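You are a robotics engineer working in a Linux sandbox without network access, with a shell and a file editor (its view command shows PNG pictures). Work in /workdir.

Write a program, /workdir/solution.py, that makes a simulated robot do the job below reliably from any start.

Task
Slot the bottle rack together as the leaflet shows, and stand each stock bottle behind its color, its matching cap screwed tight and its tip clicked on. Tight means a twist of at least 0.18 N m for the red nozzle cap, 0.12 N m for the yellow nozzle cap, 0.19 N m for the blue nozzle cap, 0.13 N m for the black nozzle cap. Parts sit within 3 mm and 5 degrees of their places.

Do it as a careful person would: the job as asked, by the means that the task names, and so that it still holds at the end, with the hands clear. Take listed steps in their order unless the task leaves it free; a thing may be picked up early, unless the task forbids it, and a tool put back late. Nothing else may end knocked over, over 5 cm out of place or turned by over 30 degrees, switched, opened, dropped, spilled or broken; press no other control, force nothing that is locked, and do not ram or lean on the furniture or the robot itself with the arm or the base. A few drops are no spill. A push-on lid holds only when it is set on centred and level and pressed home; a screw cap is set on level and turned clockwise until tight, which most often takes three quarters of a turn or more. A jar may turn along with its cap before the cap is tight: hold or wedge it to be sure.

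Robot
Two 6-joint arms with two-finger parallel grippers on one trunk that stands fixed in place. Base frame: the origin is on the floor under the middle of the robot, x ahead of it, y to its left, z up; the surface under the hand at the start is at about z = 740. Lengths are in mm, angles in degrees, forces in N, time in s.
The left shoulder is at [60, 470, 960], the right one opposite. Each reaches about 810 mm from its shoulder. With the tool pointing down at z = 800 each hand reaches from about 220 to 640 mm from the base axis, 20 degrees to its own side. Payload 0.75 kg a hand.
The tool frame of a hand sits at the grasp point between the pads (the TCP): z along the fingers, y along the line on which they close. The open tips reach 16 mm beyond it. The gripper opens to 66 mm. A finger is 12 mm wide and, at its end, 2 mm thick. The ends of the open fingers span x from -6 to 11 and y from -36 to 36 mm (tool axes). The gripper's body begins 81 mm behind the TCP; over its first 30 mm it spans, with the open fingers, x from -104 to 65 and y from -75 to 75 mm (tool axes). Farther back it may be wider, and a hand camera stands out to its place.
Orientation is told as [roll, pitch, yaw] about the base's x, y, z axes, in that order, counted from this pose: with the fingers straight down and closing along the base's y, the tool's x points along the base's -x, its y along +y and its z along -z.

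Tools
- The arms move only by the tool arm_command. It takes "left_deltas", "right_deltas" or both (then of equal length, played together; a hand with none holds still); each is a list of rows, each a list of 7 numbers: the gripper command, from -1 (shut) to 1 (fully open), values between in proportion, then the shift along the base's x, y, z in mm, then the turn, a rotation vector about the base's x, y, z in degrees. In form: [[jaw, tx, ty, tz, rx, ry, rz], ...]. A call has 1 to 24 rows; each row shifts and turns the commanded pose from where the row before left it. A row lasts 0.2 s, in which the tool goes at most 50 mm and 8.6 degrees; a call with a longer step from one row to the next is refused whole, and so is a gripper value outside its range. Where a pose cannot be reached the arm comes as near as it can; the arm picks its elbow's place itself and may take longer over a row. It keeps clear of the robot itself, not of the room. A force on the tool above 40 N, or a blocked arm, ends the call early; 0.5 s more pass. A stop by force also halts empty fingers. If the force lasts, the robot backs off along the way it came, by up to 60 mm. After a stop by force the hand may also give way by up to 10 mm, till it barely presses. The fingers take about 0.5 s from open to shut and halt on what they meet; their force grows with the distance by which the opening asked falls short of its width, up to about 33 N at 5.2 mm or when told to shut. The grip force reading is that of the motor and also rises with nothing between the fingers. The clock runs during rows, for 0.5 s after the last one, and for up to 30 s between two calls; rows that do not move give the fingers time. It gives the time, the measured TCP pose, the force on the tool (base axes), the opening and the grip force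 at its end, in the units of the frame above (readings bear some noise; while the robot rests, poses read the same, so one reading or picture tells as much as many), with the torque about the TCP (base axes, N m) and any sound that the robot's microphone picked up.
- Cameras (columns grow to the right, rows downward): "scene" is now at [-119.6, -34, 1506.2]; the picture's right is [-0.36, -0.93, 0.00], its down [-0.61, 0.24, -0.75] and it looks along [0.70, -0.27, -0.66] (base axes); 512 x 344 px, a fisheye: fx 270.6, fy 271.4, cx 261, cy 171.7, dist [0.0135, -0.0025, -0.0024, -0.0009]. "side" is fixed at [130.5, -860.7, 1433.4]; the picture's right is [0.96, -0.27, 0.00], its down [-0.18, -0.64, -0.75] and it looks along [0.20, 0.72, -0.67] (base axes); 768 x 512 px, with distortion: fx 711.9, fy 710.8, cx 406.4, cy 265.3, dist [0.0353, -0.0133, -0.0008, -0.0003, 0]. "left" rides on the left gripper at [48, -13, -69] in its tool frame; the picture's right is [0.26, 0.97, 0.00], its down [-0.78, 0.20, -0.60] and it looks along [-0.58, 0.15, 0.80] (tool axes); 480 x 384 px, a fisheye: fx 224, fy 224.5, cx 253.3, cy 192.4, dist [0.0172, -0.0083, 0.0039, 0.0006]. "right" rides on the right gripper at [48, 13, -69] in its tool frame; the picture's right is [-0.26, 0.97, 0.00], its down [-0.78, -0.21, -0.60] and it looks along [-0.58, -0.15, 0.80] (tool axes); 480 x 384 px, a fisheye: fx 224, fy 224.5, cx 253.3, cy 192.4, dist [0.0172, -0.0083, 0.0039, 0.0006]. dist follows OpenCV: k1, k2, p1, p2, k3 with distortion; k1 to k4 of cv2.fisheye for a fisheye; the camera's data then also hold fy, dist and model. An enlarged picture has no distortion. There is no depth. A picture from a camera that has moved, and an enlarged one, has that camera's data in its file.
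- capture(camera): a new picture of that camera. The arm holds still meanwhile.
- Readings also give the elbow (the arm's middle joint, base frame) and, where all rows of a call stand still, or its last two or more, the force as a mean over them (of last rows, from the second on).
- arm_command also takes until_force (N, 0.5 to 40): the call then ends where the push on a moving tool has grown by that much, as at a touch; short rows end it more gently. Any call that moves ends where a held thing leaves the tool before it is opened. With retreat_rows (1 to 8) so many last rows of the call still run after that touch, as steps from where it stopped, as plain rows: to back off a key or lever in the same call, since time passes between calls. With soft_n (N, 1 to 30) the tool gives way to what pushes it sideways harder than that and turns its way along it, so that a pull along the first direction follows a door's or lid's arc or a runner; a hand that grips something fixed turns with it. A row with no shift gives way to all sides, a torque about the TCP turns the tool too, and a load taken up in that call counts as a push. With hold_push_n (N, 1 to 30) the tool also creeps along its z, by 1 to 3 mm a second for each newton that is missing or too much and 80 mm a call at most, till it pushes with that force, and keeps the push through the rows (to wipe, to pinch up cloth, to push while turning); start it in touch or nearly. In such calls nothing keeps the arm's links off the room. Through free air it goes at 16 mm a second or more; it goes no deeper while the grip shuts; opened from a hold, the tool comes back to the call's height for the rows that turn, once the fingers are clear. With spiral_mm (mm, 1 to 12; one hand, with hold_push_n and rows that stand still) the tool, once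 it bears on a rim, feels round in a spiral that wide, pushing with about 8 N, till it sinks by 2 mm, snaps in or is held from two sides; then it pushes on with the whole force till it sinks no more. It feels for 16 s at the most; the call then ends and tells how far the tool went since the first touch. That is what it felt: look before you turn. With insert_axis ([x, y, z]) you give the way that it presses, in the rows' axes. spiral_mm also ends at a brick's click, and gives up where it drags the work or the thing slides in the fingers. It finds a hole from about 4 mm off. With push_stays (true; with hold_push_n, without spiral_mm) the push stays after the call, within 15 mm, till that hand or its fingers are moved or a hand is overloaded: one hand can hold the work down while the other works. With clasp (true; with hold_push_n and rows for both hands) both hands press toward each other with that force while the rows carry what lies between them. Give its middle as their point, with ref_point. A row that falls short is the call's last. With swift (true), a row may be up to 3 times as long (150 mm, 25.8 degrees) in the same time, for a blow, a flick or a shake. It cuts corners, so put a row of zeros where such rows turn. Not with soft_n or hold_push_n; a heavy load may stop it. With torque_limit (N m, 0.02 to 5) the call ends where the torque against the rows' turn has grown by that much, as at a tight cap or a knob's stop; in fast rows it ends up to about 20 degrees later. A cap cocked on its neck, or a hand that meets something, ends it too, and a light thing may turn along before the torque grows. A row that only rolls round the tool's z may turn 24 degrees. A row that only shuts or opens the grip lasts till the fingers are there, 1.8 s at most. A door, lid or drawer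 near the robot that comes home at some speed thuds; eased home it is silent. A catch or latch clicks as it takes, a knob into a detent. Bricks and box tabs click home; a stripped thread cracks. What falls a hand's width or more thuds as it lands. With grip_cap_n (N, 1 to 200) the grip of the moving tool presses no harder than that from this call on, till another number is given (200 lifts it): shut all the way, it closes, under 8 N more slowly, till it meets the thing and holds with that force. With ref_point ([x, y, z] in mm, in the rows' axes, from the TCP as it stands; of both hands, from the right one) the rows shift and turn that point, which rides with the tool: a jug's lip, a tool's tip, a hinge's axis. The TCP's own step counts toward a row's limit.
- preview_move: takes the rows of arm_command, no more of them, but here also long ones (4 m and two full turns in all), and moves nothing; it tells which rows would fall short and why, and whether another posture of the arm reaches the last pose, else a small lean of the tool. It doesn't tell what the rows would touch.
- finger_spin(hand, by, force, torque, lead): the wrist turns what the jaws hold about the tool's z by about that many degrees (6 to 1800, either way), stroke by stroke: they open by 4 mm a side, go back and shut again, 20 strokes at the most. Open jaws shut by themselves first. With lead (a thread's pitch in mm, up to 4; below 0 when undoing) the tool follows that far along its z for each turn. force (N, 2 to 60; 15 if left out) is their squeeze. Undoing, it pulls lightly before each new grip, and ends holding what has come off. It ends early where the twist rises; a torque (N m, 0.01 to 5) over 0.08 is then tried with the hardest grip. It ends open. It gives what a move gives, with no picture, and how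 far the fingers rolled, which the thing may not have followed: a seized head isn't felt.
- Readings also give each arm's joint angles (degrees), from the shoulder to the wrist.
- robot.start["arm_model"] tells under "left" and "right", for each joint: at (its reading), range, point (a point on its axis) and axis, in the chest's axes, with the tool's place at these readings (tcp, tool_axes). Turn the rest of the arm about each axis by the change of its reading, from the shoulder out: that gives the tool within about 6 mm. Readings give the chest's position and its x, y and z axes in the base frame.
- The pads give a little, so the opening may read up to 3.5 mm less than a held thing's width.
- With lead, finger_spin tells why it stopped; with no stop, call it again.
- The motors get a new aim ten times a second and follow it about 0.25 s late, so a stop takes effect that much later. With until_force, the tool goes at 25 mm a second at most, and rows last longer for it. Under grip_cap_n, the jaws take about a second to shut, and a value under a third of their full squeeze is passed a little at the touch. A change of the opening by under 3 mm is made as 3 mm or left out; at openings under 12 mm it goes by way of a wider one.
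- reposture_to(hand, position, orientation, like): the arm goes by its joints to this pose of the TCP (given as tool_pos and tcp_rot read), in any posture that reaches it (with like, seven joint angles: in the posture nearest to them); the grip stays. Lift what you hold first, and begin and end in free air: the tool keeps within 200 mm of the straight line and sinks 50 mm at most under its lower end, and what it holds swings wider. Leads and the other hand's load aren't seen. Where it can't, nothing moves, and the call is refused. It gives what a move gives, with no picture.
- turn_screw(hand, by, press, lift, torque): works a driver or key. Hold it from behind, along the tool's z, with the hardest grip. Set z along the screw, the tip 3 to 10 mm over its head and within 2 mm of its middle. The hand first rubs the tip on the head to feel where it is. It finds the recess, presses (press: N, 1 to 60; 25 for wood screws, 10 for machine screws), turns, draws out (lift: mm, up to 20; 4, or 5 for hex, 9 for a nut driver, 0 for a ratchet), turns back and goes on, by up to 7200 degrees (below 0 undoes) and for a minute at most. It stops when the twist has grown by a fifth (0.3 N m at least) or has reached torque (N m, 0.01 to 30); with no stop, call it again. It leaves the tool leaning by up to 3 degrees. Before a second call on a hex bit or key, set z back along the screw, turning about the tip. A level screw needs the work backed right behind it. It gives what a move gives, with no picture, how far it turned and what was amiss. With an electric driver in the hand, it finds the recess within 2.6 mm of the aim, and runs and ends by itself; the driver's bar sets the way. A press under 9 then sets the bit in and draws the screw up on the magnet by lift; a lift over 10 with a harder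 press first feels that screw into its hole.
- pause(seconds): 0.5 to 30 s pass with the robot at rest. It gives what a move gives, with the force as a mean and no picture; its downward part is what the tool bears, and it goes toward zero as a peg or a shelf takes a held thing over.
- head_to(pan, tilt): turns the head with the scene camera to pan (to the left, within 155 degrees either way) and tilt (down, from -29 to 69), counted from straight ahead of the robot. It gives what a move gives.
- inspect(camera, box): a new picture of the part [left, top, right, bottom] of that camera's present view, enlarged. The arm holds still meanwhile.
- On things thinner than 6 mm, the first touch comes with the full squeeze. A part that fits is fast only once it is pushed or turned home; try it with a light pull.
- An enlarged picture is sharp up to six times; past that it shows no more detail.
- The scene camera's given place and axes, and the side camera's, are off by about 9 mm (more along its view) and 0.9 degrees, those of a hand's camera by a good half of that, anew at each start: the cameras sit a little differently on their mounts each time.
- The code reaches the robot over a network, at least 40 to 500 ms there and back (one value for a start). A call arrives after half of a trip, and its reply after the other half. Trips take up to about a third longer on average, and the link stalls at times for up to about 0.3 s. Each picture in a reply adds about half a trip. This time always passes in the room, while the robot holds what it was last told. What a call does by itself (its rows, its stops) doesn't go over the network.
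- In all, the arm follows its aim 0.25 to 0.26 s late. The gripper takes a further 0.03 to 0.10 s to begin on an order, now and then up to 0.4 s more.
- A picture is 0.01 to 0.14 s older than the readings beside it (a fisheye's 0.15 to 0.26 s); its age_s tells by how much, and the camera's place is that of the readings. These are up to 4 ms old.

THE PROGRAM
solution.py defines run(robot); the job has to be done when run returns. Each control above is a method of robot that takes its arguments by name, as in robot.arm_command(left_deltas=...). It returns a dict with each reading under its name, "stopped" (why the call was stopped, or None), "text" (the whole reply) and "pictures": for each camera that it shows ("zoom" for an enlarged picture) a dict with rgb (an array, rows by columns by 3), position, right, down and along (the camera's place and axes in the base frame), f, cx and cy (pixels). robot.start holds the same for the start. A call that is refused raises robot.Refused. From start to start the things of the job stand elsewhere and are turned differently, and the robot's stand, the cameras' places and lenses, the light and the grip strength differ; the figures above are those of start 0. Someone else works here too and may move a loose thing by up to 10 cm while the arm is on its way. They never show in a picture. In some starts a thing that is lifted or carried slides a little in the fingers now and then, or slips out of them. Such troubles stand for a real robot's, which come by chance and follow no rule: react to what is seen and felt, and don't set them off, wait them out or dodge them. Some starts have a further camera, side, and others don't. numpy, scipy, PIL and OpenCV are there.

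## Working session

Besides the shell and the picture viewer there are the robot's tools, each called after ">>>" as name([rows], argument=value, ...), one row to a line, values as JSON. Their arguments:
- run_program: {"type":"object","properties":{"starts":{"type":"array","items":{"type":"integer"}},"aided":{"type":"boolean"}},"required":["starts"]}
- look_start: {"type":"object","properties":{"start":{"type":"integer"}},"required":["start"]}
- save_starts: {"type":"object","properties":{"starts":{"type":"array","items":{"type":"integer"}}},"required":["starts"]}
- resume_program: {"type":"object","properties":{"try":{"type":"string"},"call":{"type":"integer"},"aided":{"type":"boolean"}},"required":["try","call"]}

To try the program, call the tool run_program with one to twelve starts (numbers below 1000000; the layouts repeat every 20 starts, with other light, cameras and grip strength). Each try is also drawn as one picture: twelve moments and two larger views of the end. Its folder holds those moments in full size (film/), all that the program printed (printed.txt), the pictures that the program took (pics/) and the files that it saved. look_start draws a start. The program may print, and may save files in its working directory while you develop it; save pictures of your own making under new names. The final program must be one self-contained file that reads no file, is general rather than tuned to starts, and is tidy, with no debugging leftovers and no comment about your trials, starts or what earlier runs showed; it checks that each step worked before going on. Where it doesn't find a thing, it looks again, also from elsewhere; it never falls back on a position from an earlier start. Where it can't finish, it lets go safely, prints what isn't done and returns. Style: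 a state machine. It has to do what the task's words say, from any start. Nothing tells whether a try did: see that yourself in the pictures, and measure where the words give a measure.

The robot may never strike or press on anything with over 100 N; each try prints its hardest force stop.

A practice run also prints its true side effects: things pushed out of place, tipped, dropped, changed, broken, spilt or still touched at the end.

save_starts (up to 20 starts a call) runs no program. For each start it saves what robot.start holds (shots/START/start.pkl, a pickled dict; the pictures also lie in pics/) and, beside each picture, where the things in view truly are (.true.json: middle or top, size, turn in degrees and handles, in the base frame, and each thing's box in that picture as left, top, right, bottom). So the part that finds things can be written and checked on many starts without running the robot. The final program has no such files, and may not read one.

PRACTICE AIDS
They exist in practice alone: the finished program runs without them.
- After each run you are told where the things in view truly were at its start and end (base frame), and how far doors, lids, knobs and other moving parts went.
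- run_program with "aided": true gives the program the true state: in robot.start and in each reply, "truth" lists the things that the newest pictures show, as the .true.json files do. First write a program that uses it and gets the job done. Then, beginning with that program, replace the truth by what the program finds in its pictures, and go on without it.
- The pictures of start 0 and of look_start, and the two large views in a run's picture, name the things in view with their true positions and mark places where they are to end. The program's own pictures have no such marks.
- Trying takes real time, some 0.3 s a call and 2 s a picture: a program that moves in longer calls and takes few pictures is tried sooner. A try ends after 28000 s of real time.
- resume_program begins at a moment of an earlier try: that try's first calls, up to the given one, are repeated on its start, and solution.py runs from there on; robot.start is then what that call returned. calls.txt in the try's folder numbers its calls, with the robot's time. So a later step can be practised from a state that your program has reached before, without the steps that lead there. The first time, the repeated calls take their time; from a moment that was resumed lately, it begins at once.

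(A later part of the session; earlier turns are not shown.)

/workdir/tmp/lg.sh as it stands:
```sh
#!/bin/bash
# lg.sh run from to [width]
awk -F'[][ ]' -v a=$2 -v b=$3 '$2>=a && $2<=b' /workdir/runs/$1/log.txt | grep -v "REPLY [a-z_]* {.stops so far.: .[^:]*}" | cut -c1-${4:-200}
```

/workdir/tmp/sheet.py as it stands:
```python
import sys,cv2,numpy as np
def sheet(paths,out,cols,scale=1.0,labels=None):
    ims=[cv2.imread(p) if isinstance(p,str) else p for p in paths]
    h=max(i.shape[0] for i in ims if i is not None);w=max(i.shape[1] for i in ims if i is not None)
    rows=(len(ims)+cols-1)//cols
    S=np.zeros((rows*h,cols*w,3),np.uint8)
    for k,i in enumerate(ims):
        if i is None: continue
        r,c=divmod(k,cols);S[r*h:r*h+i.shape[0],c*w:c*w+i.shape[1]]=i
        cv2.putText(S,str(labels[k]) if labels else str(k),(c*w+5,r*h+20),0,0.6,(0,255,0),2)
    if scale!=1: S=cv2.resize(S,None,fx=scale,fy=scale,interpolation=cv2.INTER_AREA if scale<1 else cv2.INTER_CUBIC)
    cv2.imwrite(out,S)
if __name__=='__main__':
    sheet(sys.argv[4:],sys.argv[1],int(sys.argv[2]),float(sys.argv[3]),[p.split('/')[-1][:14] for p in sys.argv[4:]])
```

```bash
cd /workdir && sed -n 130,428p src/c_vision.py
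```

```text
        for shape, place in body.parts:
            T = body.T @ place
            to_middle = apply(T, shape.middle) - eye
            gap = to_middle @ to_middle - shape.radius ** 2
            near = np.flatnonzero(rays @ to_middle > math.sqrt(gap)) if gap > 0 else np.arange(len(rays))
            if len(near):
                t, m, n = shape.cast(apply(inv(T), eye), rays[near] @ T[:3, :3])
                first = t < depth[near]
                hit = near[first]
                depth[hit], material[hit], normal[hit], owner[hit] = t[first], m[first], n[first] @ T[:3, :3].T, index
    return depth, material, normal, owner


def visible_edges(view, camera, bodies, index, spacing=4.0, most=700):
    """Points of a body's edges that the view shows, with the materials on their two sides."""
    body, eye, to_camera = bodies[index], camera[:3, 3], inv(camera)
    points, tangents = [], []
    for shape, place in body.parts:
        T = body.T @ place
        p, t = shape.outline(apply(inv(T), eye))
        points.append(apply(T, p))
        tangents.append(t @ T[:3, :3].T)
    P, tangent = np.vstack(points), np.vstack(tangents)
    local = apply(to_camera, P)
    uv = view.project(local)
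    along = view.project(apply(to_camera, P + tangent)) - uv
    length = np.linalg.norm(along, axis=1) + 1e-9
    share = np.minimum(length / spacing, 1) * view.shows(uv) * (local[:, 2] > 5)
    share *= min(1, 2 * most / max(share.sum(), 1))
    keep = np.flatnonzero(np.diff(np.floor(np.r_[0, np.cumsum(share)])) > 0)
    P, uv = P[keep], uv[keep]
    across = np.c_[-along[keep, 1], along[keep, 0]] / length[keep, None]
    distance = np.linalg.norm(P - eye, axis=1)
    reach = np.maximum(1.3, 0.75 * view.focal[0] / distance)[:, None]
    rays = view.rays(np.vstack([uv - reach * across, uv + reach * across])) @ camera[:3, :3].T
    depth, material, normal, owner = (a.reshape(2, len(P), *a.shape[1:]) for a in trace(bodies, eye, rays))
    facing = np.abs((normal * rays.reshape(2, len(P), 3)).sum(-1))
    rim = (facing < 0.35) & (owner[::-1] != index)
    on_body = (owner == index) & (np.abs(depth - distance) < np.where(rim, 25, 12))
    clear = (depth > distance - 1.5) | (on_body & (rim | (depth > distance - 6)))
    painted = (owner == index).all(0) & (facing < 0.3).any(0)
    crease = ((material[0] != material[1]) & ~painted) | ((normal[0] * normal[1]).sum(-1) < 0.6)
    ends = rays.reshape(2, len(P), 3) * np.minimum(depth, 1e4)[..., None]
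    crease |= (np.abs(((ends[0] - ends[1]) * normal).sum(-1)) > 1.5).any(0)
    glancing = (material == SHEEN) | ((material == WALNUT) & (facing < 0.22))
    material[glancing] = SHEEN
    material[(material == BLACK) & (normal[..., 2] > 0.98)] = MOTLEY
    good = (on_body & ~glancing).any(0) & clear.all(0) & crease
    low, high = np.sort(material[:, good], axis=0)
    faint = (low >= WHITE) & ((high != MOTLEY) | (low != WHITE))
    return {"local": apply(inv(body.T), P[good]), "across": across[good], "material": material[:, good],
            "rise": normal[1, good, 2] - normal[0, good, 2], "say": np.where(faint, 0.15, 1.0)}


def edge_evidence(view, uv, edges, reach):
    """How much each offset along the normals looks like the expected edge."""
    across, (left, right) = edges["across"], edges["material"]
    offsets = np.arange(-reach - 3, reach + 3.5)
    line = uv[:, None] + offsets[:, None] * across[:, None]
    sideways = across[:, None, ::-1] * (1, -1)
    tones = sum(view.sample(view.tones, line + k * sideways) for k in (-1, 0, 1)) / 3
    change = (tones[:, 4:-2] - tones[:, 2:-4]) / ((tones[:, 5:-1] + tones[:, 1:-5]) / 2 + 12)
    light = change.mean(-1)
    strength = np.sqrt(light ** 2 + 2.0 * ((change - light[..., None]) ** 2).sum(-1))
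    steep = np.linalg.norm(tones[:, 4:-2] - tones[:, 2:-4], axis=-1)

    def fits(own, other):
        chance = view.odds_at(line, np.minimum(np.where(own == OPEN, other, own), TABLE)[:, None])
        anything = np.where(own == OPEN, other, own) >= SHEEN
        return np.where(anything[:, None], 0.7, np.where((own == OPEN)[:, None], 1 - chance, chance))

    before, after = fits(left, right), fits(right, left)
    sides = (0.06 + (before[:, :-6] + before[:, 1:-5]) / 2) * (0.06 + (after[:, 6:] + after[:, 5:-1]) / 2)
    same = (left == right)[:, None]
    wrong_way = same & (np.abs(edges["rise"]) > 0.6)[:, None] & (light * edges["rise"][:, None] < 0)
    score = sides * np.where(wrong_way, 0.3, 1.0) * strength / (strength + 0.12) * np.where(same, 0.7, 1.0)
    peak = np.zeros_like(steep, bool)
    peak[:, 1:-1] = (steep[:, 1:-1] >= steep[:, :-2]) & (steep[:, 1:-1] > steep[:, 2:])
    peak &= (strength > 0.03) & view.shows(line[:, 3:-3], 2)
    curve = np.ones_like(steep)
    curve[:, 1:-1] = 2 * steep[:, 1:-1] - steep[:, :-2] - steep[:, 2:]
    place = offsets[3:-3] + np.gradient(steep, axis=1) / np.maximum(curve, 1e-6)
    return np.where(peak, score, 0.0), np.where(peak, place, 0.0)


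def skew_rows(gradient, arm):
    """Derivative of gradient . dP for a shift (mm) and a turn (degrees) with lever `arm`."""
    return np.c_[gradient, np.radians(np.cross(arm, gradient))]


def nudged(T, step, pivot):
    R = turn(step[3:])
    return pose(pivot + R @ (T[:3, 3] - pivot) + step[:3], R @ T[:3, :3])


def deviation(T, reference):
    return np.r_[T[:3, 3] - reference[:3, 3], rotvec(T[:3, :3] @ reference[:3, :3].T)]


def refine(views, camera, bodies, doubt=None, reaches=(8, 4, 2.5), anchors=None, noise=1.0):
    """Moves the camera and the free bodies until their edges lie on those in the views. `doubt` is the
    covariance of the camera, or of the camera and all free bodies. Returns the camera's pose and the
    new covariance of all of them; each free body gets its pose and a verdict."""
    free = [k for k, body in enumerate(bodies) if body.spread is not None]
    anchors = list(anchors or [camera] + [bodies[k].T for k in free])
    size = 6 * (len(free) + 1)
    prior = np.diag(np.concatenate([np.full(6, 1e-3)] + [bodies[k].spread for k in free]) ** 2)
    if doubt is not None:
        prior[:len(doubt), :len(doubt)] = doubt
    prior = np.linalg.inv(prior)
    normal = prior
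    for reach in reaches:
        found = []
        for k in free:
            bodies[k].seen, bodies[k].agreement = 0, 0.0
        for view in views:
            zoom = max(1.0, view.focal[0] / 400) if len(views) > 1 else 1.0
            for slot, k in enumerate(free, 1):
                edges = visible_edges(view, camera, bodies, k)
                if len(edges["local"]):
                    uv = view.project(apply(inv(camera) @ bodies[k].T, edges["local"]))
                    found.append((view, zoom, slot, edges, uv, *edge_evidence(view, uv, edges, math.ceil(reach * zoom) + 1)))
        for width in reach * vec(0.6, 0.45, 0.3, 0.25):
            normal = prior.copy()
            poses = [camera] + [bodies[k].T for k in free]
            offset = np.concatenate([deviation(T, anchor) for T, anchor in zip(poses, anchors)])
            pull = -prior @ offset
            verdicts = []
            for view, zoom, slot, edges, uv, score, place in found:
                body, across = bodies[free[slot - 1]], edges["across"]
                P = apply(body.T, edges["local"])
                local = apply(inv(camera), P)
                now = view.project(local)
                miss = place - ((now - uv) * across).sum(1)[:, None]
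                weight = score * np.exp(-0.5 * (miss / (width * zoom)) ** 2)
                rows, best = np.arange(len(P)), weight.argmax(1)
                miss, trust = miss[rows, best], weight[rows, best] / (weight.sum(1) + 0.08)
                agrees = (np.abs(miss) < 1.5 * zoom) & (score[rows, best] > 0.1)
                verdicts.append((body, np.maximum(edges["say"], agrees).sum(), agrees.sum()))
                gradient = np.stack([((view.project(local + 0.01 * e) - now) * across).sum(1) for e in np.eye(3)], 1)
                gradient = gradient @ camera[:3, :3].T / 0.01
                J = np.zeros((len(P), size))
                J[:, 6 * slot:6 * slot + 6] = skew_rows(gradient, P - body.T[:3, 3])
                if not body.rides:
                    J[:, :6] = -skew_rows(gradient, P - camera[:3, 3])
                w = trust / (noise * zoom * max(1.0, width)) ** 2
                normal += (J.T * w) @ J
                pull += (J.T * w) @ miss
            step = np.linalg.solve(normal, pull)
            for slot, k in enumerate(free, 1):
                bodies[k].T = nudged(bodies[k].T, step[6 * slot:6 * slot + 6], bodies[k].T[:3, 3])
            moved = nudged(camera, step[:6], camera[:3, 3])
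            carry = moved @ inv(camera)
            for k, body in enumerate(bodies):
                if body.rides:
                    body.T = carry @ body.T
                    if k in free:
                        anchors[free.index(k) + 1] = carry @ anchors[free.index(k) + 1]
            camera = moved
        for body, count, matched in verdicts:
            body.agreement = (body.agreement * body.seen + matched) / (body.seen + count)
            body.seen += count
    covariance = np.linalg.inv(normal)
    for slot, k in enumerate(free, 1):
        bodies[k].doubt = covariance[6 * slot:6 * slot + 6, 6 * slot:6 * slot + 6]
    return camera, covariance


def patches(view, camera, bodies, indices, count=260):
    """Points just inside the outlines of some bodies (sign 1) and just outside (sign -1)."""
    points, materials, signs = [], [], []
    for k in indices:
        edges = visible_edges(view, camera, bodies, k)
        P = apply(bodies[k].T, edges["local"])
        if not len(P):
            continue
        uv, distance = view.project(apply(inv(camera), P)), np.linalg.norm(P - camera[:3, 3], axis=1)
        scale = np.maximum(view.focal[0] / distance, 1.0)[:, None]
        for side in (-1, 1):
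            for mm in (1.5, 5.0):
                rays = view.rays(uv + side * mm * scale * edges["across"]) @ camera[:3, :3].T
                depth, material, _, owner = trace(bodies, camera[:3, 3], rays)
                own = edges["material"][int(side < 0)]
                inside = (owner == k) & (material < WHITE)
                outside = (owner < 0) & (own < WHITE)
                use = inside | outside
                points.append((camera[:3, 3] + rays * np.where(inside, depth, distance)[:, None])[use])
                materials.append(np.where(inside, material, own)[use])
                signs.append(np.where(inside, 1.0, -1.0)[use])
    if not points or not sum(map(len, points)):
        return np.zeros((0, 3)), np.zeros(0, int), np.zeros(0)
    points, materials, signs = np.vstack(points), np.concatenate(materials), np.concatenate(signs)
    keep = np.random.default_rng(0).permutation(len(points))[:count]
    return points[keep], materials[keep], signs[keep]


def search(view, camera, marks, pivot, doubt, rounds=5, tries=900):
    """The shift and turn about `pivot`, drawn from the covariance `doubt`, that best lays the
    marks on their colours; and the share of marks that then agree."""
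    points, materials, signs = marks
    if len(points) < 8:
        return np.zeros(6), 0.0
    rng = np.random.default_rng(1)
    weights = np.where(signs > 0, 1 / max((signs > 0).sum(), 1), -1 / max((signs < 0).sum(), 1))
    root, inverse = np.linalg.cholesky(doubt), np.linalg.inv(doubt)
    parents, scale = np.zeros((1, 6)), 1.0
    for _ in range(rounds):
        steps = parents[rng.integers(len(parents), size=tries)] + scale * rng.standard_normal((tries, 6)) @ root.T
        steps[:len(parents)] = parents
        R = Rotation.from_rotvec(steps[:, 3:], degrees=True).as_matrix()
        moved = (points - pivot) @ R.transpose(0, 2, 1) + (pivot + steps[:, None, :3] - camera[:3, 3])
        uv = view.project((moved @ camera[:3, :3]).astype(np.float32))
        agree = np.where(view.shows(uv, 0), view.odds_at(uv, materials), 0.3) @ weights
        order = np.argsort(-agree + 0.004 * ((steps @ inverse) * steps).sum(1))
        parents, scale = steps[order[:10]], scale * 0.45
    return parents[0], float(agree[order[0]])


def stencil(shape, T, eye):
    """Marks on the shape as seen from the eye and on a rim around it: points, materials, weights."""
    middle = apply(T, shape.middle)
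    ahead = unit(middle - eye)
    right = unit(np.cross(ahead, UP + (1e-3, 0, 0)))
    axes = np.array([right, np.cross(ahead, right)])
    offsets = apply(T, shape.outline(apply(inv(T), eye))[0]) - eye
    flat = offsets @ axes.T * (np.linalg.norm(middle - eye) / np.maximum(offsets @ ahead, 20))[:, None]
    step = max(1.5, math.sqrt(np.ptp(flat, axis=0).prod() / 400))
    grid = np.dstack(np.meshgrid(*[np.arange(low - 2.5 * step, high + 2.6 * step, step) for low, high in zip(flat.min(0), flat.max(0))]))
    beside = (middle + grid @ axes).reshape(-1, 3)
    rays = (beside - eye) / np.linalg.norm(beside - eye, axis=1, keepdims=True)
    depth, material, _ = shape.cast(apply(inv(T), eye), rays @ T[:3, :3])
    hit = np.isfinite(depth)
    rim = (cv2.dilate(hit.reshape(grid.shape[:2]).astype(np.uint8), np.ones((5, 5))).ravel() > 0) & ~hit
    rng = np.random.default_rng(0)
    on, off = rng.permutation(np.flatnonzero(hit & (material <= WHITE)))[:70], rng.permutation(np.flatnonzero(rim))[:50]
    points = np.vstack([eye + rays[on] * depth[on, None], beside[off]])
    weights = np.where(material[on] == WHITE, 0.4, 1.0)
    return (points, np.r_[material[on], np.full(len(off), shape.material)],
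            np.r_[weights / max(weights.sum(), 1), np.full(len(off), -1 / max(len(off), 1))])


def hidden_by(view, camera, bodies, coarse=3):
    """The pixels that the bodies cover."""
    uv = np.dstack(np.meshgrid(np.arange(0, view.width, coarse), np.arange(0, view.height, coarse))) + (coarse - 1) / 2
    depth = trace(bodies, camera[:3, 3], view.rays(uv.reshape(-1, 2)) @ camera[:3, :3].T)[0]
    mask = cv2.dilate(np.isfinite(depth).reshape(uv.shape[:2]).astype(np.uint8), np.ones((2, 2)), anchor=(0, 0))
    return np.kron(mask, np.ones((coarse, coarse), np.uint8))[:view.height, :view.width] > 0


def candidates(view, camera, shape, rest, spots, hidden, most):
    """The poses, of a shape that rests on the spots in any heading, that best match the colours."""
    eye, to_camera = camera[:3, 3], inv(camera).astype(np.float32)
    rng = np.random.default_rng(0)

    def chance(points, materials):
        uv = view.project(points.astype(np.float32) @ to_camera[:3, :3].T + to_camera[:3, 3])
        u, v = (np.clip(np.rint(uv[..., k]).astype(int), 0, size - 1) for k, size in enumerate((view.width, view.height)))
        return np.where(view.shows(uv, 0) & ~hidden[v, u], view.odds[v, u, materials], 0.12)

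    def polished(spot, yaw):
        points, materials, weights = stencil(shape, pose(spot, rot_z(yaw)) @ rest, eye)
        best = np.zeros(3)
        for scale in (1.0, 0.5, 0.25):
            tries = np.vstack([best, best + scale * rng.standard_normal((90, 3)) * (stride, stride, 180 / turns * (turns > 1))])
            flat = ((points - spot) @ (1, 1j, 0)) * np.exp(1j * np.radians(tries[:, 2:])) + tries[:, :1] + 1j * tries[:, 1:2]
            scores = chance(np.dstack([flat.real + spot[0], flat.imag + spot[1], points[:, 2] + 0 * flat.real]), materials) @ weights
            best = tries[scores.argmax()]
        return scores.max(), spot + (best[0], best[1], 0), yaw + best[2]

    def distinct(found, count):
        best = []
        for score, spot, yaw in sorted(found, key=lambda item: -item[0]):
            if len(best) < count and all(np.linalg.norm(spot - s) > 0.3 * shape.radius + 4 or abs(wrap(yaw - y)) > 100 for _, s, y in best):
                best.append((score, spot, yaw))
        return best

    stride = spot_stride(shape)
    probes = apply(rest, shape.middle + 0.7 * (shape.points[::len(shape.points) // 16] - shape.middle)) * (0.15, 0.15, 1)
    paints = {shape.material} | {label[4] for label in getattr(shape, "labels", ())[1:]}
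    promise = sum(chance(spots[:, None] + probes, paint) - 0.12 * (paint != shape.material) for paint in paints).mean(1)
    spots = spots[promise > min(0.3, 0.6 * promise.max(initial=0) + 0.05) - 0.12 * (len(paints) - 1)]
    if not len(spots):
        return []
    spots = spots[rng.permutation(len(spots))[:1500]]
    cells = np.floor(spots[:, :2] / (0.35 * np.linalg.norm(spots.mean(0) - eye)))
    turns = 1 if isinstance(shape, Turned) and rest[2, 2] > 0.99 else int(np.clip(shape.radius / 2, 16, 40))
    found = []
    for cell in np.unique(cells, axis=0):
        here = spots[(cells == cell).all(1)]
        for yaw in np.arange(turns) * 360 / turns:
            points, materials, weights = stencil(shape, pose(here.mean(0), rot_z(yaw)) @ rest, eye)
            scores = chance(here[:, None] + (points - here.mean(0)), materials) @ weights
            found += [(scores[k], here[k], yaw) for k in np.argsort(-scores)[:most] if scores[k] > 0.1]
    found = [polished(spot, yaw) for _, spot, yaw in distinct(found, 2 * most + 10)]
    return [pose(spot, rot_z(yaw)) @ rest for _, spot, yaw in distinct(found, most)]


def spot_stride(shape):
    return float(np.clip(shape.radius / 10, 2.5, 10.0))
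```

```bash
cd /workdir && tmp/lg.sh 029_start184 0 40 220 | grep -i "rail\|calibrate" | cut -c1-200; tmp/lg.sh 029_start184 268 300 230
```

```text
[10 8] spot rail [(0.52, [549.0, 538.0, 748.0], 1)]
[12 31] calibrate right 0 True 1 [ 1.1 -0.2  0.1  0.6 -0.6 -2.1 -2.8 -0.1 -1.   0.  -0.1  0.2 -1.1  6.7 -0.1 -0.1 -0. ] [0.54 0.51 0.54 0.63 0.64 0.81]
[14 37] calibrate right 1 True 2 [ 1.  -0.2  0.2  0.6 -0.7 -2.3 -2.9  0.1 -1.   0.1 -0.1  0.3 -1.   6.8 -0.1 -0.2 -0. ] [0.52 0.51 0.54 0.56 0.57 0.7 ]
[16 42] calibrate right 2 True 3 [ 0.8 -0.2  0.1  0.8 -0.9 -2.8 -3.1  0.3 -0.9 -0.1 -0.1  0.2 -1.   6.7 -0.1 -0.2 -0. ] [0.49 0.49 0.49 0.27 0.37 0.54]
[18 46] calibrate right 3 True 4 [ 0.9 -0.1 -0.1  0.7 -1.  -2.7 -3.3  0.1 -0.5 -0.1  0.   0.2 -1.   6.7 -0.1 -0.2 -0. ] [0.45 0.47 0.43 0.17 0.29 0.45]
[20 51] calibrate right 4 True 5 [ 0.9 -0.2 -0.1  0.7 -1.  -2.7 -3.3  0.1 -0.7 -0.1  0.1  0.2 -1.   6.7 -0.  -0.2  0. ] [0.45 0.47 0.42 0.16 0.28 0.44]
[22 55] calibrate right 5 True 6 [ 0.7 -0.1 -0.1  0.7 -0.9 -3.1 -3.4  0.6 -0.8  0.   0.   0.2 -1.   6.7 -0.1 -0.2 -0. ] [0.39 0.41 0.39 0.15 0.27 0.3 ]
[26 68] calibrate left 0 True 1 [-0.1 -0.1  0.2 -1.   1.1 -2.2 -1.5  0.6  0.5 -0.  -0.1 -3.5  2.  -0.7  0.4 -0.  -0.4] [0.5  0.51 0.55 0.79 0.78 0.74]
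[28 73] calibrate left 1 True 2 [ 0.1 -0.1  0.2 -1.2  0.7 -2.3 -1.9  0.6 -0.1 -0.1 -0.1 -3.6  2.  -0.8  0.4  0.1 -0.4] [0.47 0.51 0.53 0.65 0.64 0.63]
[30 78] calibrate left 2 True 3 [ 0.1 -0.1  0.2 -1.2  0.5 -2.3 -2.1  0.6  0.3 -0.  -0.  -3.6  2.1 -0.8  0.4  0.1 -0.4] [0.41 0.5  0.49 0.32 0.42 0.5 ]
[32 82] calibrate left 3 True 4 [ 0.1 -0.1 -0.  -1.1  0.4 -2.4 -2.4  0.5  0.2  0.1  0.  -3.6  2.1 -0.8  0.4  0.1 -0.4] [0.4  0.49 0.43 0.19 0.33 0.45]
[34 86] calibrate left 4 True 5 [ 0.1 -0.1 -0.  -1.1  0.5 -2.4 -2.4  0.6  0.4  0.1  0.1 -3.5  2.1 -0.8  0.4  0.  -0.3] [0.4  0.48 0.42 0.18 0.32 0.43]
[36 92] calibrate left 5 True 6 [ 0.1 -0.1 -0.1 -1.1  0.5 -2.4 -2.4  0.8  0.5  0.1  0.1 -3.5  2.1 -0.8  0.4  0.1 -0.4] [0.28 0.46 0.4  0.17 0.32 0.32]
[271 407] STATE CHECK slot in divider 5 
[272 407]   look base 0.89/475 [ 0.9 -0.6  0.6 -0.2  0.1  0.7] | divider 0.94/85 [ 1.9 -1.3  1.3 -0.   0.5  1. ] [280]
[272 407] check divider [-0.1 -0.1  0.4] 0.5
[272 407] STATE CHOOSE  
[272 407] STATE TAKE slot in the rail 
[272 407] plan rail 0 left 1.9 6.0 [-8. 48. 67.  1. 65. -2.] [ 46.  44.  73.   1.  63. -83.] 0
[274 412]   look rail 0.98/175 [-1.  -0.2 -0.1  0.2 -0.2  0.2] [102]
[276 414]   look rail 0.93/201 [ 1.6 -0.5 -0.  -0.3 -0.1  0.3] [107]
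[284 422]   shut rail 5.0 27.9
[286 425] STATE FIT slot in the rail 
[288 430]   look base 0.89/300 [ 1.  -0.7  0.7 -0.1 -0.1 -0.1] | HELD 0.74/101 [ 0.5 -0.2 -2.7 -0.4  1.6 -0.3] [183]
[288 430]   BIAS rail [-15.   -1.4   1.9] [-15.2  -1.   -0.8]
[289 432]   go 59.0 al3.0 ac1.5 ro6.0 [ 1.8 -0.9 58.3  5.7  0.2 -0.2] [7.5, -9.4, -3.3]
[290 432]   look base 0.87/293 [-0.3  0.2  0.7 -0.1  0.1  0. ] | HELD 0.85/104 [ 0.1 -0.4 -1.3  0.2  1.1 -0.2] [183]
[290 432]   BIAS rail [-15.1  -0.2   0.8] [-15.5   0.2  -0.5]
[291 434]   hover [ 3.2  1.2 57.1  5.9 -0.5  0. ]
[292 436]   go 46.5 al3.0 ac1.5 ro6.0 [ 1.3  0.1 46.7  6.2 -0.   0.3] [2.0, 0.0, 3.0]
[293 437]   go 43.2 al3.0 ac1.5 ro6.0 [ 1.1  0.2 44.5  6.3  0.1  0.3] [1.6, 0.0, 2.5]
[294 439]   go 43.5 al3.0 [ 1.5 -0.9 43.6 -0.   0.   0.2] [-8.6, 7.4, 0.3]
[295 441]   wriggle 31.0 al2.5 pi5.0 [ 0.9 -0.6 31.2  0.2  5.   0.2] [9.1, -9.8, -2.6]
[296 441]   look base 0.69/227 [-0.2  0.1  0.7 -0.1  0.   0. ] | HELD 0.74/100 [ 0.7 -0.3 -2.4 -0.4  2.1 -0.2] [100, 104]
[296 441]   BIAS rail [-14.9  -0.1   3.1] [-15.2   0.3   0.8]
[297 444]   wriggle 25.0 al2.5 pi5.0 [ 2.6  0.8 27.3  0.4  5.   0.1] [7.5, -8.0, -2.1]
[298 446]   go 18.5 al2.5 pi5.0 [ 3.   0.4 20.   0.2  4.9  0.2] [1.2, -1.5, 5.0]
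[299 447]   go 18.5 al-2.0 pi5.0 [ 0.6  0.3 19.7  0.2  5.   0.1] [6.2, -8.5, -3.7]
[300 449]   go 18.5 al-5.0 pi5.0 [-3.1  0.1 19.9  0.2  5.   0. ] [5.6, -9.1, -2.8]
```

```bash
cd /workdir && ls runs/029_start184 | head -20; python3 tmp/sheet.py tmp/s.png 2 0.7 runs/029_start184/o0274.jpg runs/029_start184/o0276.jpg
```

```text
calls.txt
film
film.png
log.txt
moves.pkl
o0038.jpg
o0040.jpg
o0057.jpg
o0059.jpg
o0061.jpg
o0067.jpg
o0069.jpg
o0076.jpg
o0083.jpg
o0094.jpg
o0096.jpg
o0098.jpg
o0106.jpg
o0108.jpg
o0114.jpg
```

View /workdir/tmp/s.png

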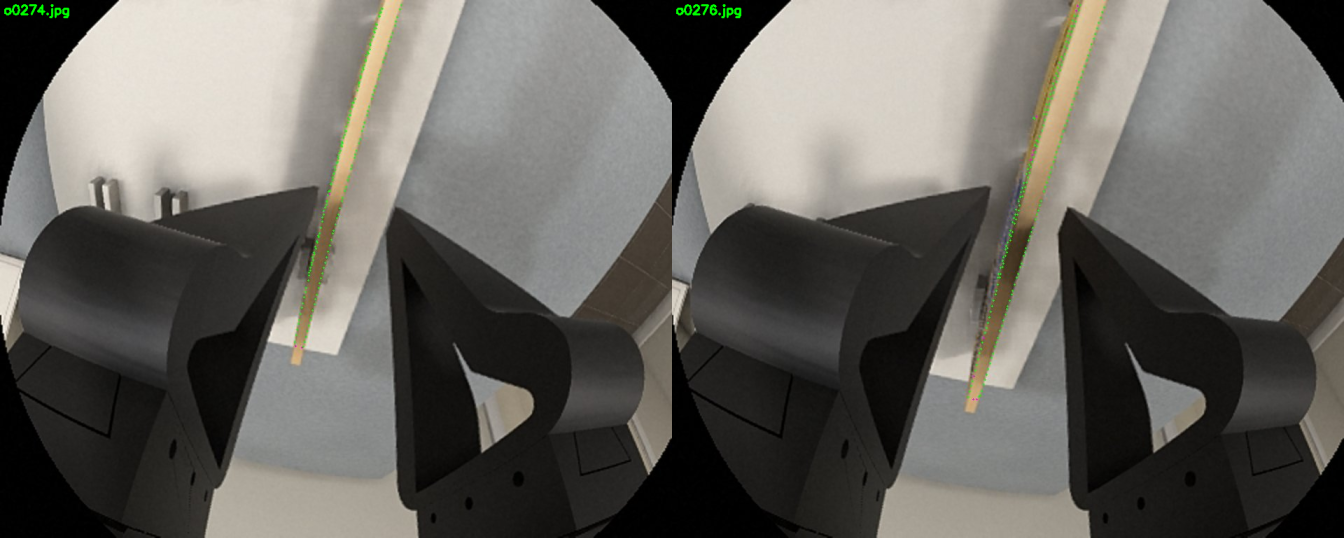

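```bash
cd /workdir && grep -n "STATE" runs/029_start193/log.txt | grep -A40 "click the red" | head -30 | cut -c1-150; n=$(grep "STATE TAKE click the red" runs/029_start193/log.txt | head -1 | sed 's/\[\([0-9]*\) .*/\1/'); tmp/lg.sh 029_start193 $((n-4)) $((n+50)) 200
```

```text
615:[877 1254] STATE EXAMINE click the red tip on 
618:[881 1265] STATE TAKE click the red tip on 
623:[892 1278] STATE FIT click the red tip on 
644:[915 1312] STATE RECOVER click the red tip on the red tip does not click on
645:[918 1316] STATE CHOOSE  
646:[918 1316] STATE FIND click the red tip on 
648:[920 1321] STATE EXAMINE click the red tip on 
651:[923 1323] STATE TAKE click the red tip on 
652:[923 1323] STATE RECOVER click the red tip on the red tip can't be taken as it lies
653:[926 1332] STATE CHOOSE  
654:[926 1332] STATE FIND click the red tip on 
656:[928 1333] STATE EXAMINE click the red tip on 
659:[931 1335] STATE TAKE click the red tip on 
660:[931 1335] STATE RECOVER click the red tip on the red tip can't be taken as it lies
661:[934 1344] STATE CHOOSE  
662:[934 1344] STATE FIND click the red tip on 
664:[936 1345] STATE EXAMINE click the red tip on 
667:[939 1347] STATE TAKE click the red tip on 
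668:[939 1347] STATE RECOVER click the red tip on the red tip can't be taken as it lies
669:[942 1359] STATE CHOOSE  
670:[942 1359] STATE FIND click the red tip on 
672:[944 1360] STATE EXAMINE click the red tip on 
675:[947 1362] STATE TAKE click the red tip on 
676:[947 1362] STATE RECOVER click the red tip on the red tip can't be taken as it lies
677:[950 1372] STATE CHOOSE  
678:[950 1372] STATE FIND click the red tip on 
680:[952 1373] STATE EXAMINE click the red tip on 
683:[955 1375] STATE TAKE click the red tip on 
684:[955 1375] STATE RECOVER click the red tip on the red tip can't be taken as it lies
685:[958 1389] STATE CHOOSE  
[877 1254]   look base 0.83/265 [-1.3 -1.1  0.3  0.3  0.3  0. ] | black bottle 0.84/37 [-1.7 -2.7  0.9  0.2  0.4  0. ] | black cap 0.80/72 [-0.7 -1.7  4.9 -3.9  4.   0. ] [160]
[877 1254] check black cap [-0.  -1.4  4.3] 5.6
[877 1254] STATE CHOOSE  
[877 1254] STATE EXAMINE click the red tip on 
[880 1265] spot red tip [(0.85, [258.0, -384.0, 748.0], 1)]
[881 1265]   look red tip 1.00/17 [ 0.2 -0.1 -0.2 -0.  -0.1 -0. ] [10]
[881 1265] STATE TAKE click the red tip on 
[881 1265] plan red tip 0 right 11.6 12.5 [ 21.  32. 120.   1.  68.   2.] [ 53.  51.  52.  13.  39. 154.] 40
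[883 1268]   look red tip 1.00/14 [-0.9 -0.6 -0.1 -0.   0.  -0. ] [8]
[885 1269]   look red tip 1.00/20 [ 0.   0.1 -0.4 -0.   0.  -0. ] [12]
[890 1274]   shut red tip 11.8 25.6
[892 1278] STATE FIT click the red tip on 
[895 1285]   look base 0.66/50 [ 1.1  1.   0.4  0.1 -0.1 -0. ] | red bottle 0.64/11 [ 0.9  0.8  0.6  0.1 -0.1 -0. ] | red cap 1.00/10 [ 0.7  0.8  0.6  0.  -0.1 -0. ] | HELD 0.60/20 [ 0.4 -0.2 -0.4  0.
[895 1285]   BIAS tip [-0.4  0.7  0.1] [-0.5  1.  -0.5]
[896 1288]   go 22.0 [-0.   0.3 23.1 -0.1 -0.6  0.2] [10.9, 14.7, -1.0]
[897 1288]   look base 0.62/61 [ 0.1 -0.3  0.7 -0.2 -0.  -0.1] | red bottle 0.50/10 [-0.3 -0.6  0.8 -0.3 -0.1 -0.1] | red cap 1.00/10 [-0.4 -0.1  0.8 -0.3 -0.1 -0.1] | HELD 0.69/16 [-0.4 -0.7  4.8  0.
[897 1288]   BIAS tip [-0.  -1.8 -4.4] [-0.  -1.8 -4.4]
[898 1292]   go 22.0 [ 0.5  2.  21.1 -0.3 -0.4  0. ] [-11.5, -16.0, -1.2]
[899 1292]   look base 0.77/83 [ 0.1 -0.2  0.7 -0.3 -0.2  0.2] | red bottle 0.61/18 [-0.5  0.1  1.3 -0.3 -0.3  0.2] | red cap 0.91/11 [-1.   0.7  1.2 -0.4 -0.3  0.2] | HELD 0.69/16 [-1.9 -0.   7.2 -0.
[899 1292]   BIAS tip [ -1.2  -3.1 -12.3] [ -1.2  -3.1 -12.3]
[900 1295]   go 22.0 [-1.   3.8 25.5  0.2  0.3 -0. ] [7.3, 7.4, -2.8]
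[901 1295]   look base 0.73/82 [ 0.1 -0.2  0.6 -0.1 -0.2  0. ] | red bottle 0.69/16 [ 0.2  0.   1.  -0.1 -0.2  0. ] | red cap 1.00/10 [-0.2  0.2  1.  -0.1 -0.2  0. ] | HELD 0.64/14 [-0.9  0.1 -0.2 -0.
[901 1295]   BIAS tip [ -0.8  -2.4 -12.5] [ -0.9  -3.2 -12.2]
[907 1302]   hover [-1.7 -0.7 25.4  0.1  0.2  0.3]
[908 1303]   go 8.0 [-1.1 -1.4  8.7 -0.1 -0.   0.2] [-1.1, 0.3, 2.4]
[909 1305]   go 2 [-1.  -0.8  3.   0.1  0.1  0.2] [13.0, 17.3, -0.3]
[910 1306]   press 4 [-1.  -1.2  2.8 -0.1  0.4  0.2] [7.6, 11.2, 9.8]
[911 1307]   press 8 [-0.2 -0.6  2.5  0.   0.5 -0. ] [7.6, 11.8, 12.5]
[912 1308]   press 12 [ 0.3 -0.8  2.4 -0.1  0.5 -0.1] [6.8, 10.2, 15.1]
[913 1309]   press 16 [ 1.4 -1.2  2.4 -0.2  0.1  0.1] [0.4, -1.3, 17.3]
[914 1311]   press 21 [ 1.7 -1.3  2.2 -0.3 -0.   0.1] [-1.5, -3.0, 21.2]
[915 1312]   press 26 [  9.4  -2.3 -19.5  -1.3  -2.5   0.1] [5.7, 7.4, 19.6]
[915 1312] STATE RECOVER click the red tip on the red tip does not click on
[918 1316] STATE CHOOSE  
[918 1316] STATE FIND click the red tip on 
[920 1321] spot red tip [(0.85, [453.0, -10.0, 746.0], 0)]
[920 1321] STATE EXAMINE click the red tip on 
[922 1323] spot red tip [(0.9, [453.0, -10.0, 746.0], 0)]
[923 1323]   look red tip 0.97/32 [ 0.5  0.5  0.6  0.1 -0.1  0.1] [18]
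[923 1323] STATE TAKE click the red tip on 
[923 1323] STATE RECOVER click the red tip on the red tip can't be taken as it lies
[926 1332] STATE CHOOSE  
[926 1332] STATE FIND click the red tip on 
[928 1333] spot red tip [(0.85, [456.0, 7.0, 746.0], 0)]
[928 1333] STATE EXAMINE click the red tip on 
[930 1335] spot red tip [(0.91, [453.0, -10.0, 746.0], 0)]
[931 1335]   look red tip 0.97/32 [-0.5 -0.8  0.3  0.1 -0.  -0.2] [18]
[931 1335] STATE TAKE click the red tip on 
[931 1335] STATE RECOVER click the red tip on the red tip can't be taken as it lies
```

```bash
cd /workdir && python3 - <<'E'
import cv2,numpy as np
ims=[cv2.imread('runs/029_start193/o%04d.jpg'%n)[150:470,380:700] for n in (895,897,899,901)]
cv2.imwrite('tmp/s.png',cv2.resize(np.hstack(ims),None,fx=1.2,fy=1.2))
E
grep "HELD" runs/029_start193/log.txt | tail -4 | sed 's/.*HELD/HELD/'; grep -h "SLID" runs/02[6-9]*/log.txt | grep -c . ; for f in runs/02[6-9]*/log.txt; do grep -A1 "SLID" $f | grep -v "^--" | sed 's/ look.*HELD/ HELD/' | paste - - | sed "s|^|${f:5:12} |" | cut -c1-200; done | grep tip
```

```text
HELD 0.60/20 [ 0.4 -0.2 -0.4  0.  -0.8  0. ] [26, 25, 25]
HELD 0.69/16 [-0.4 -0.7  4.8  0.1  4.  -0. ] SLID [24, 22, 25]
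HELD 0.69/16 [-1.9 -0.   7.2 -0.2  0.9 -0.2] SLID [41, 41, 45]
HELD 0.64/14 [-0.9  0.1 -0.2 -0.1 -0.4 -0. ] [41, 43, 40]
34
029_start182 [895 1455]   HELD 1.00/26 [ 0.6 -0.2  1.8  0.3 -4.1 -0.2] SLID [106, 103, 109]	[895 1455]   BIAS tip [-1.2 -0.   0.7] [-1.2 -0.   0.7]
029_start193 [897 1288]   HELD 0.69/16 [-0.4 -0.7  4.8  0.1  4.  -0. ] SLID [24, 22, 25]	[897 1288]   BIAS tip [-0.  -1.8 -4.4] [-0.  -1.8 -4.4]
029_start193 [899 1292]   HELD 0.69/16 [-1.9 -0.   7.2 -0.2  0.9 -0.2] SLID [41, 41, 45]	[899 1292]   BIAS tip [ -1.2  -3.1 -12.3] [ -1.2  -3.1 -12.3]
029_start196 [881 1258]   HELD 0.93/28 [-0.7 -0.2  1.2  0.3 -7.  -0.1] SLID [89, 91]	[881 1258]   BIAS tip [-0.6  0.2 -0.1] [-0.6  0.2 -0.1]
```

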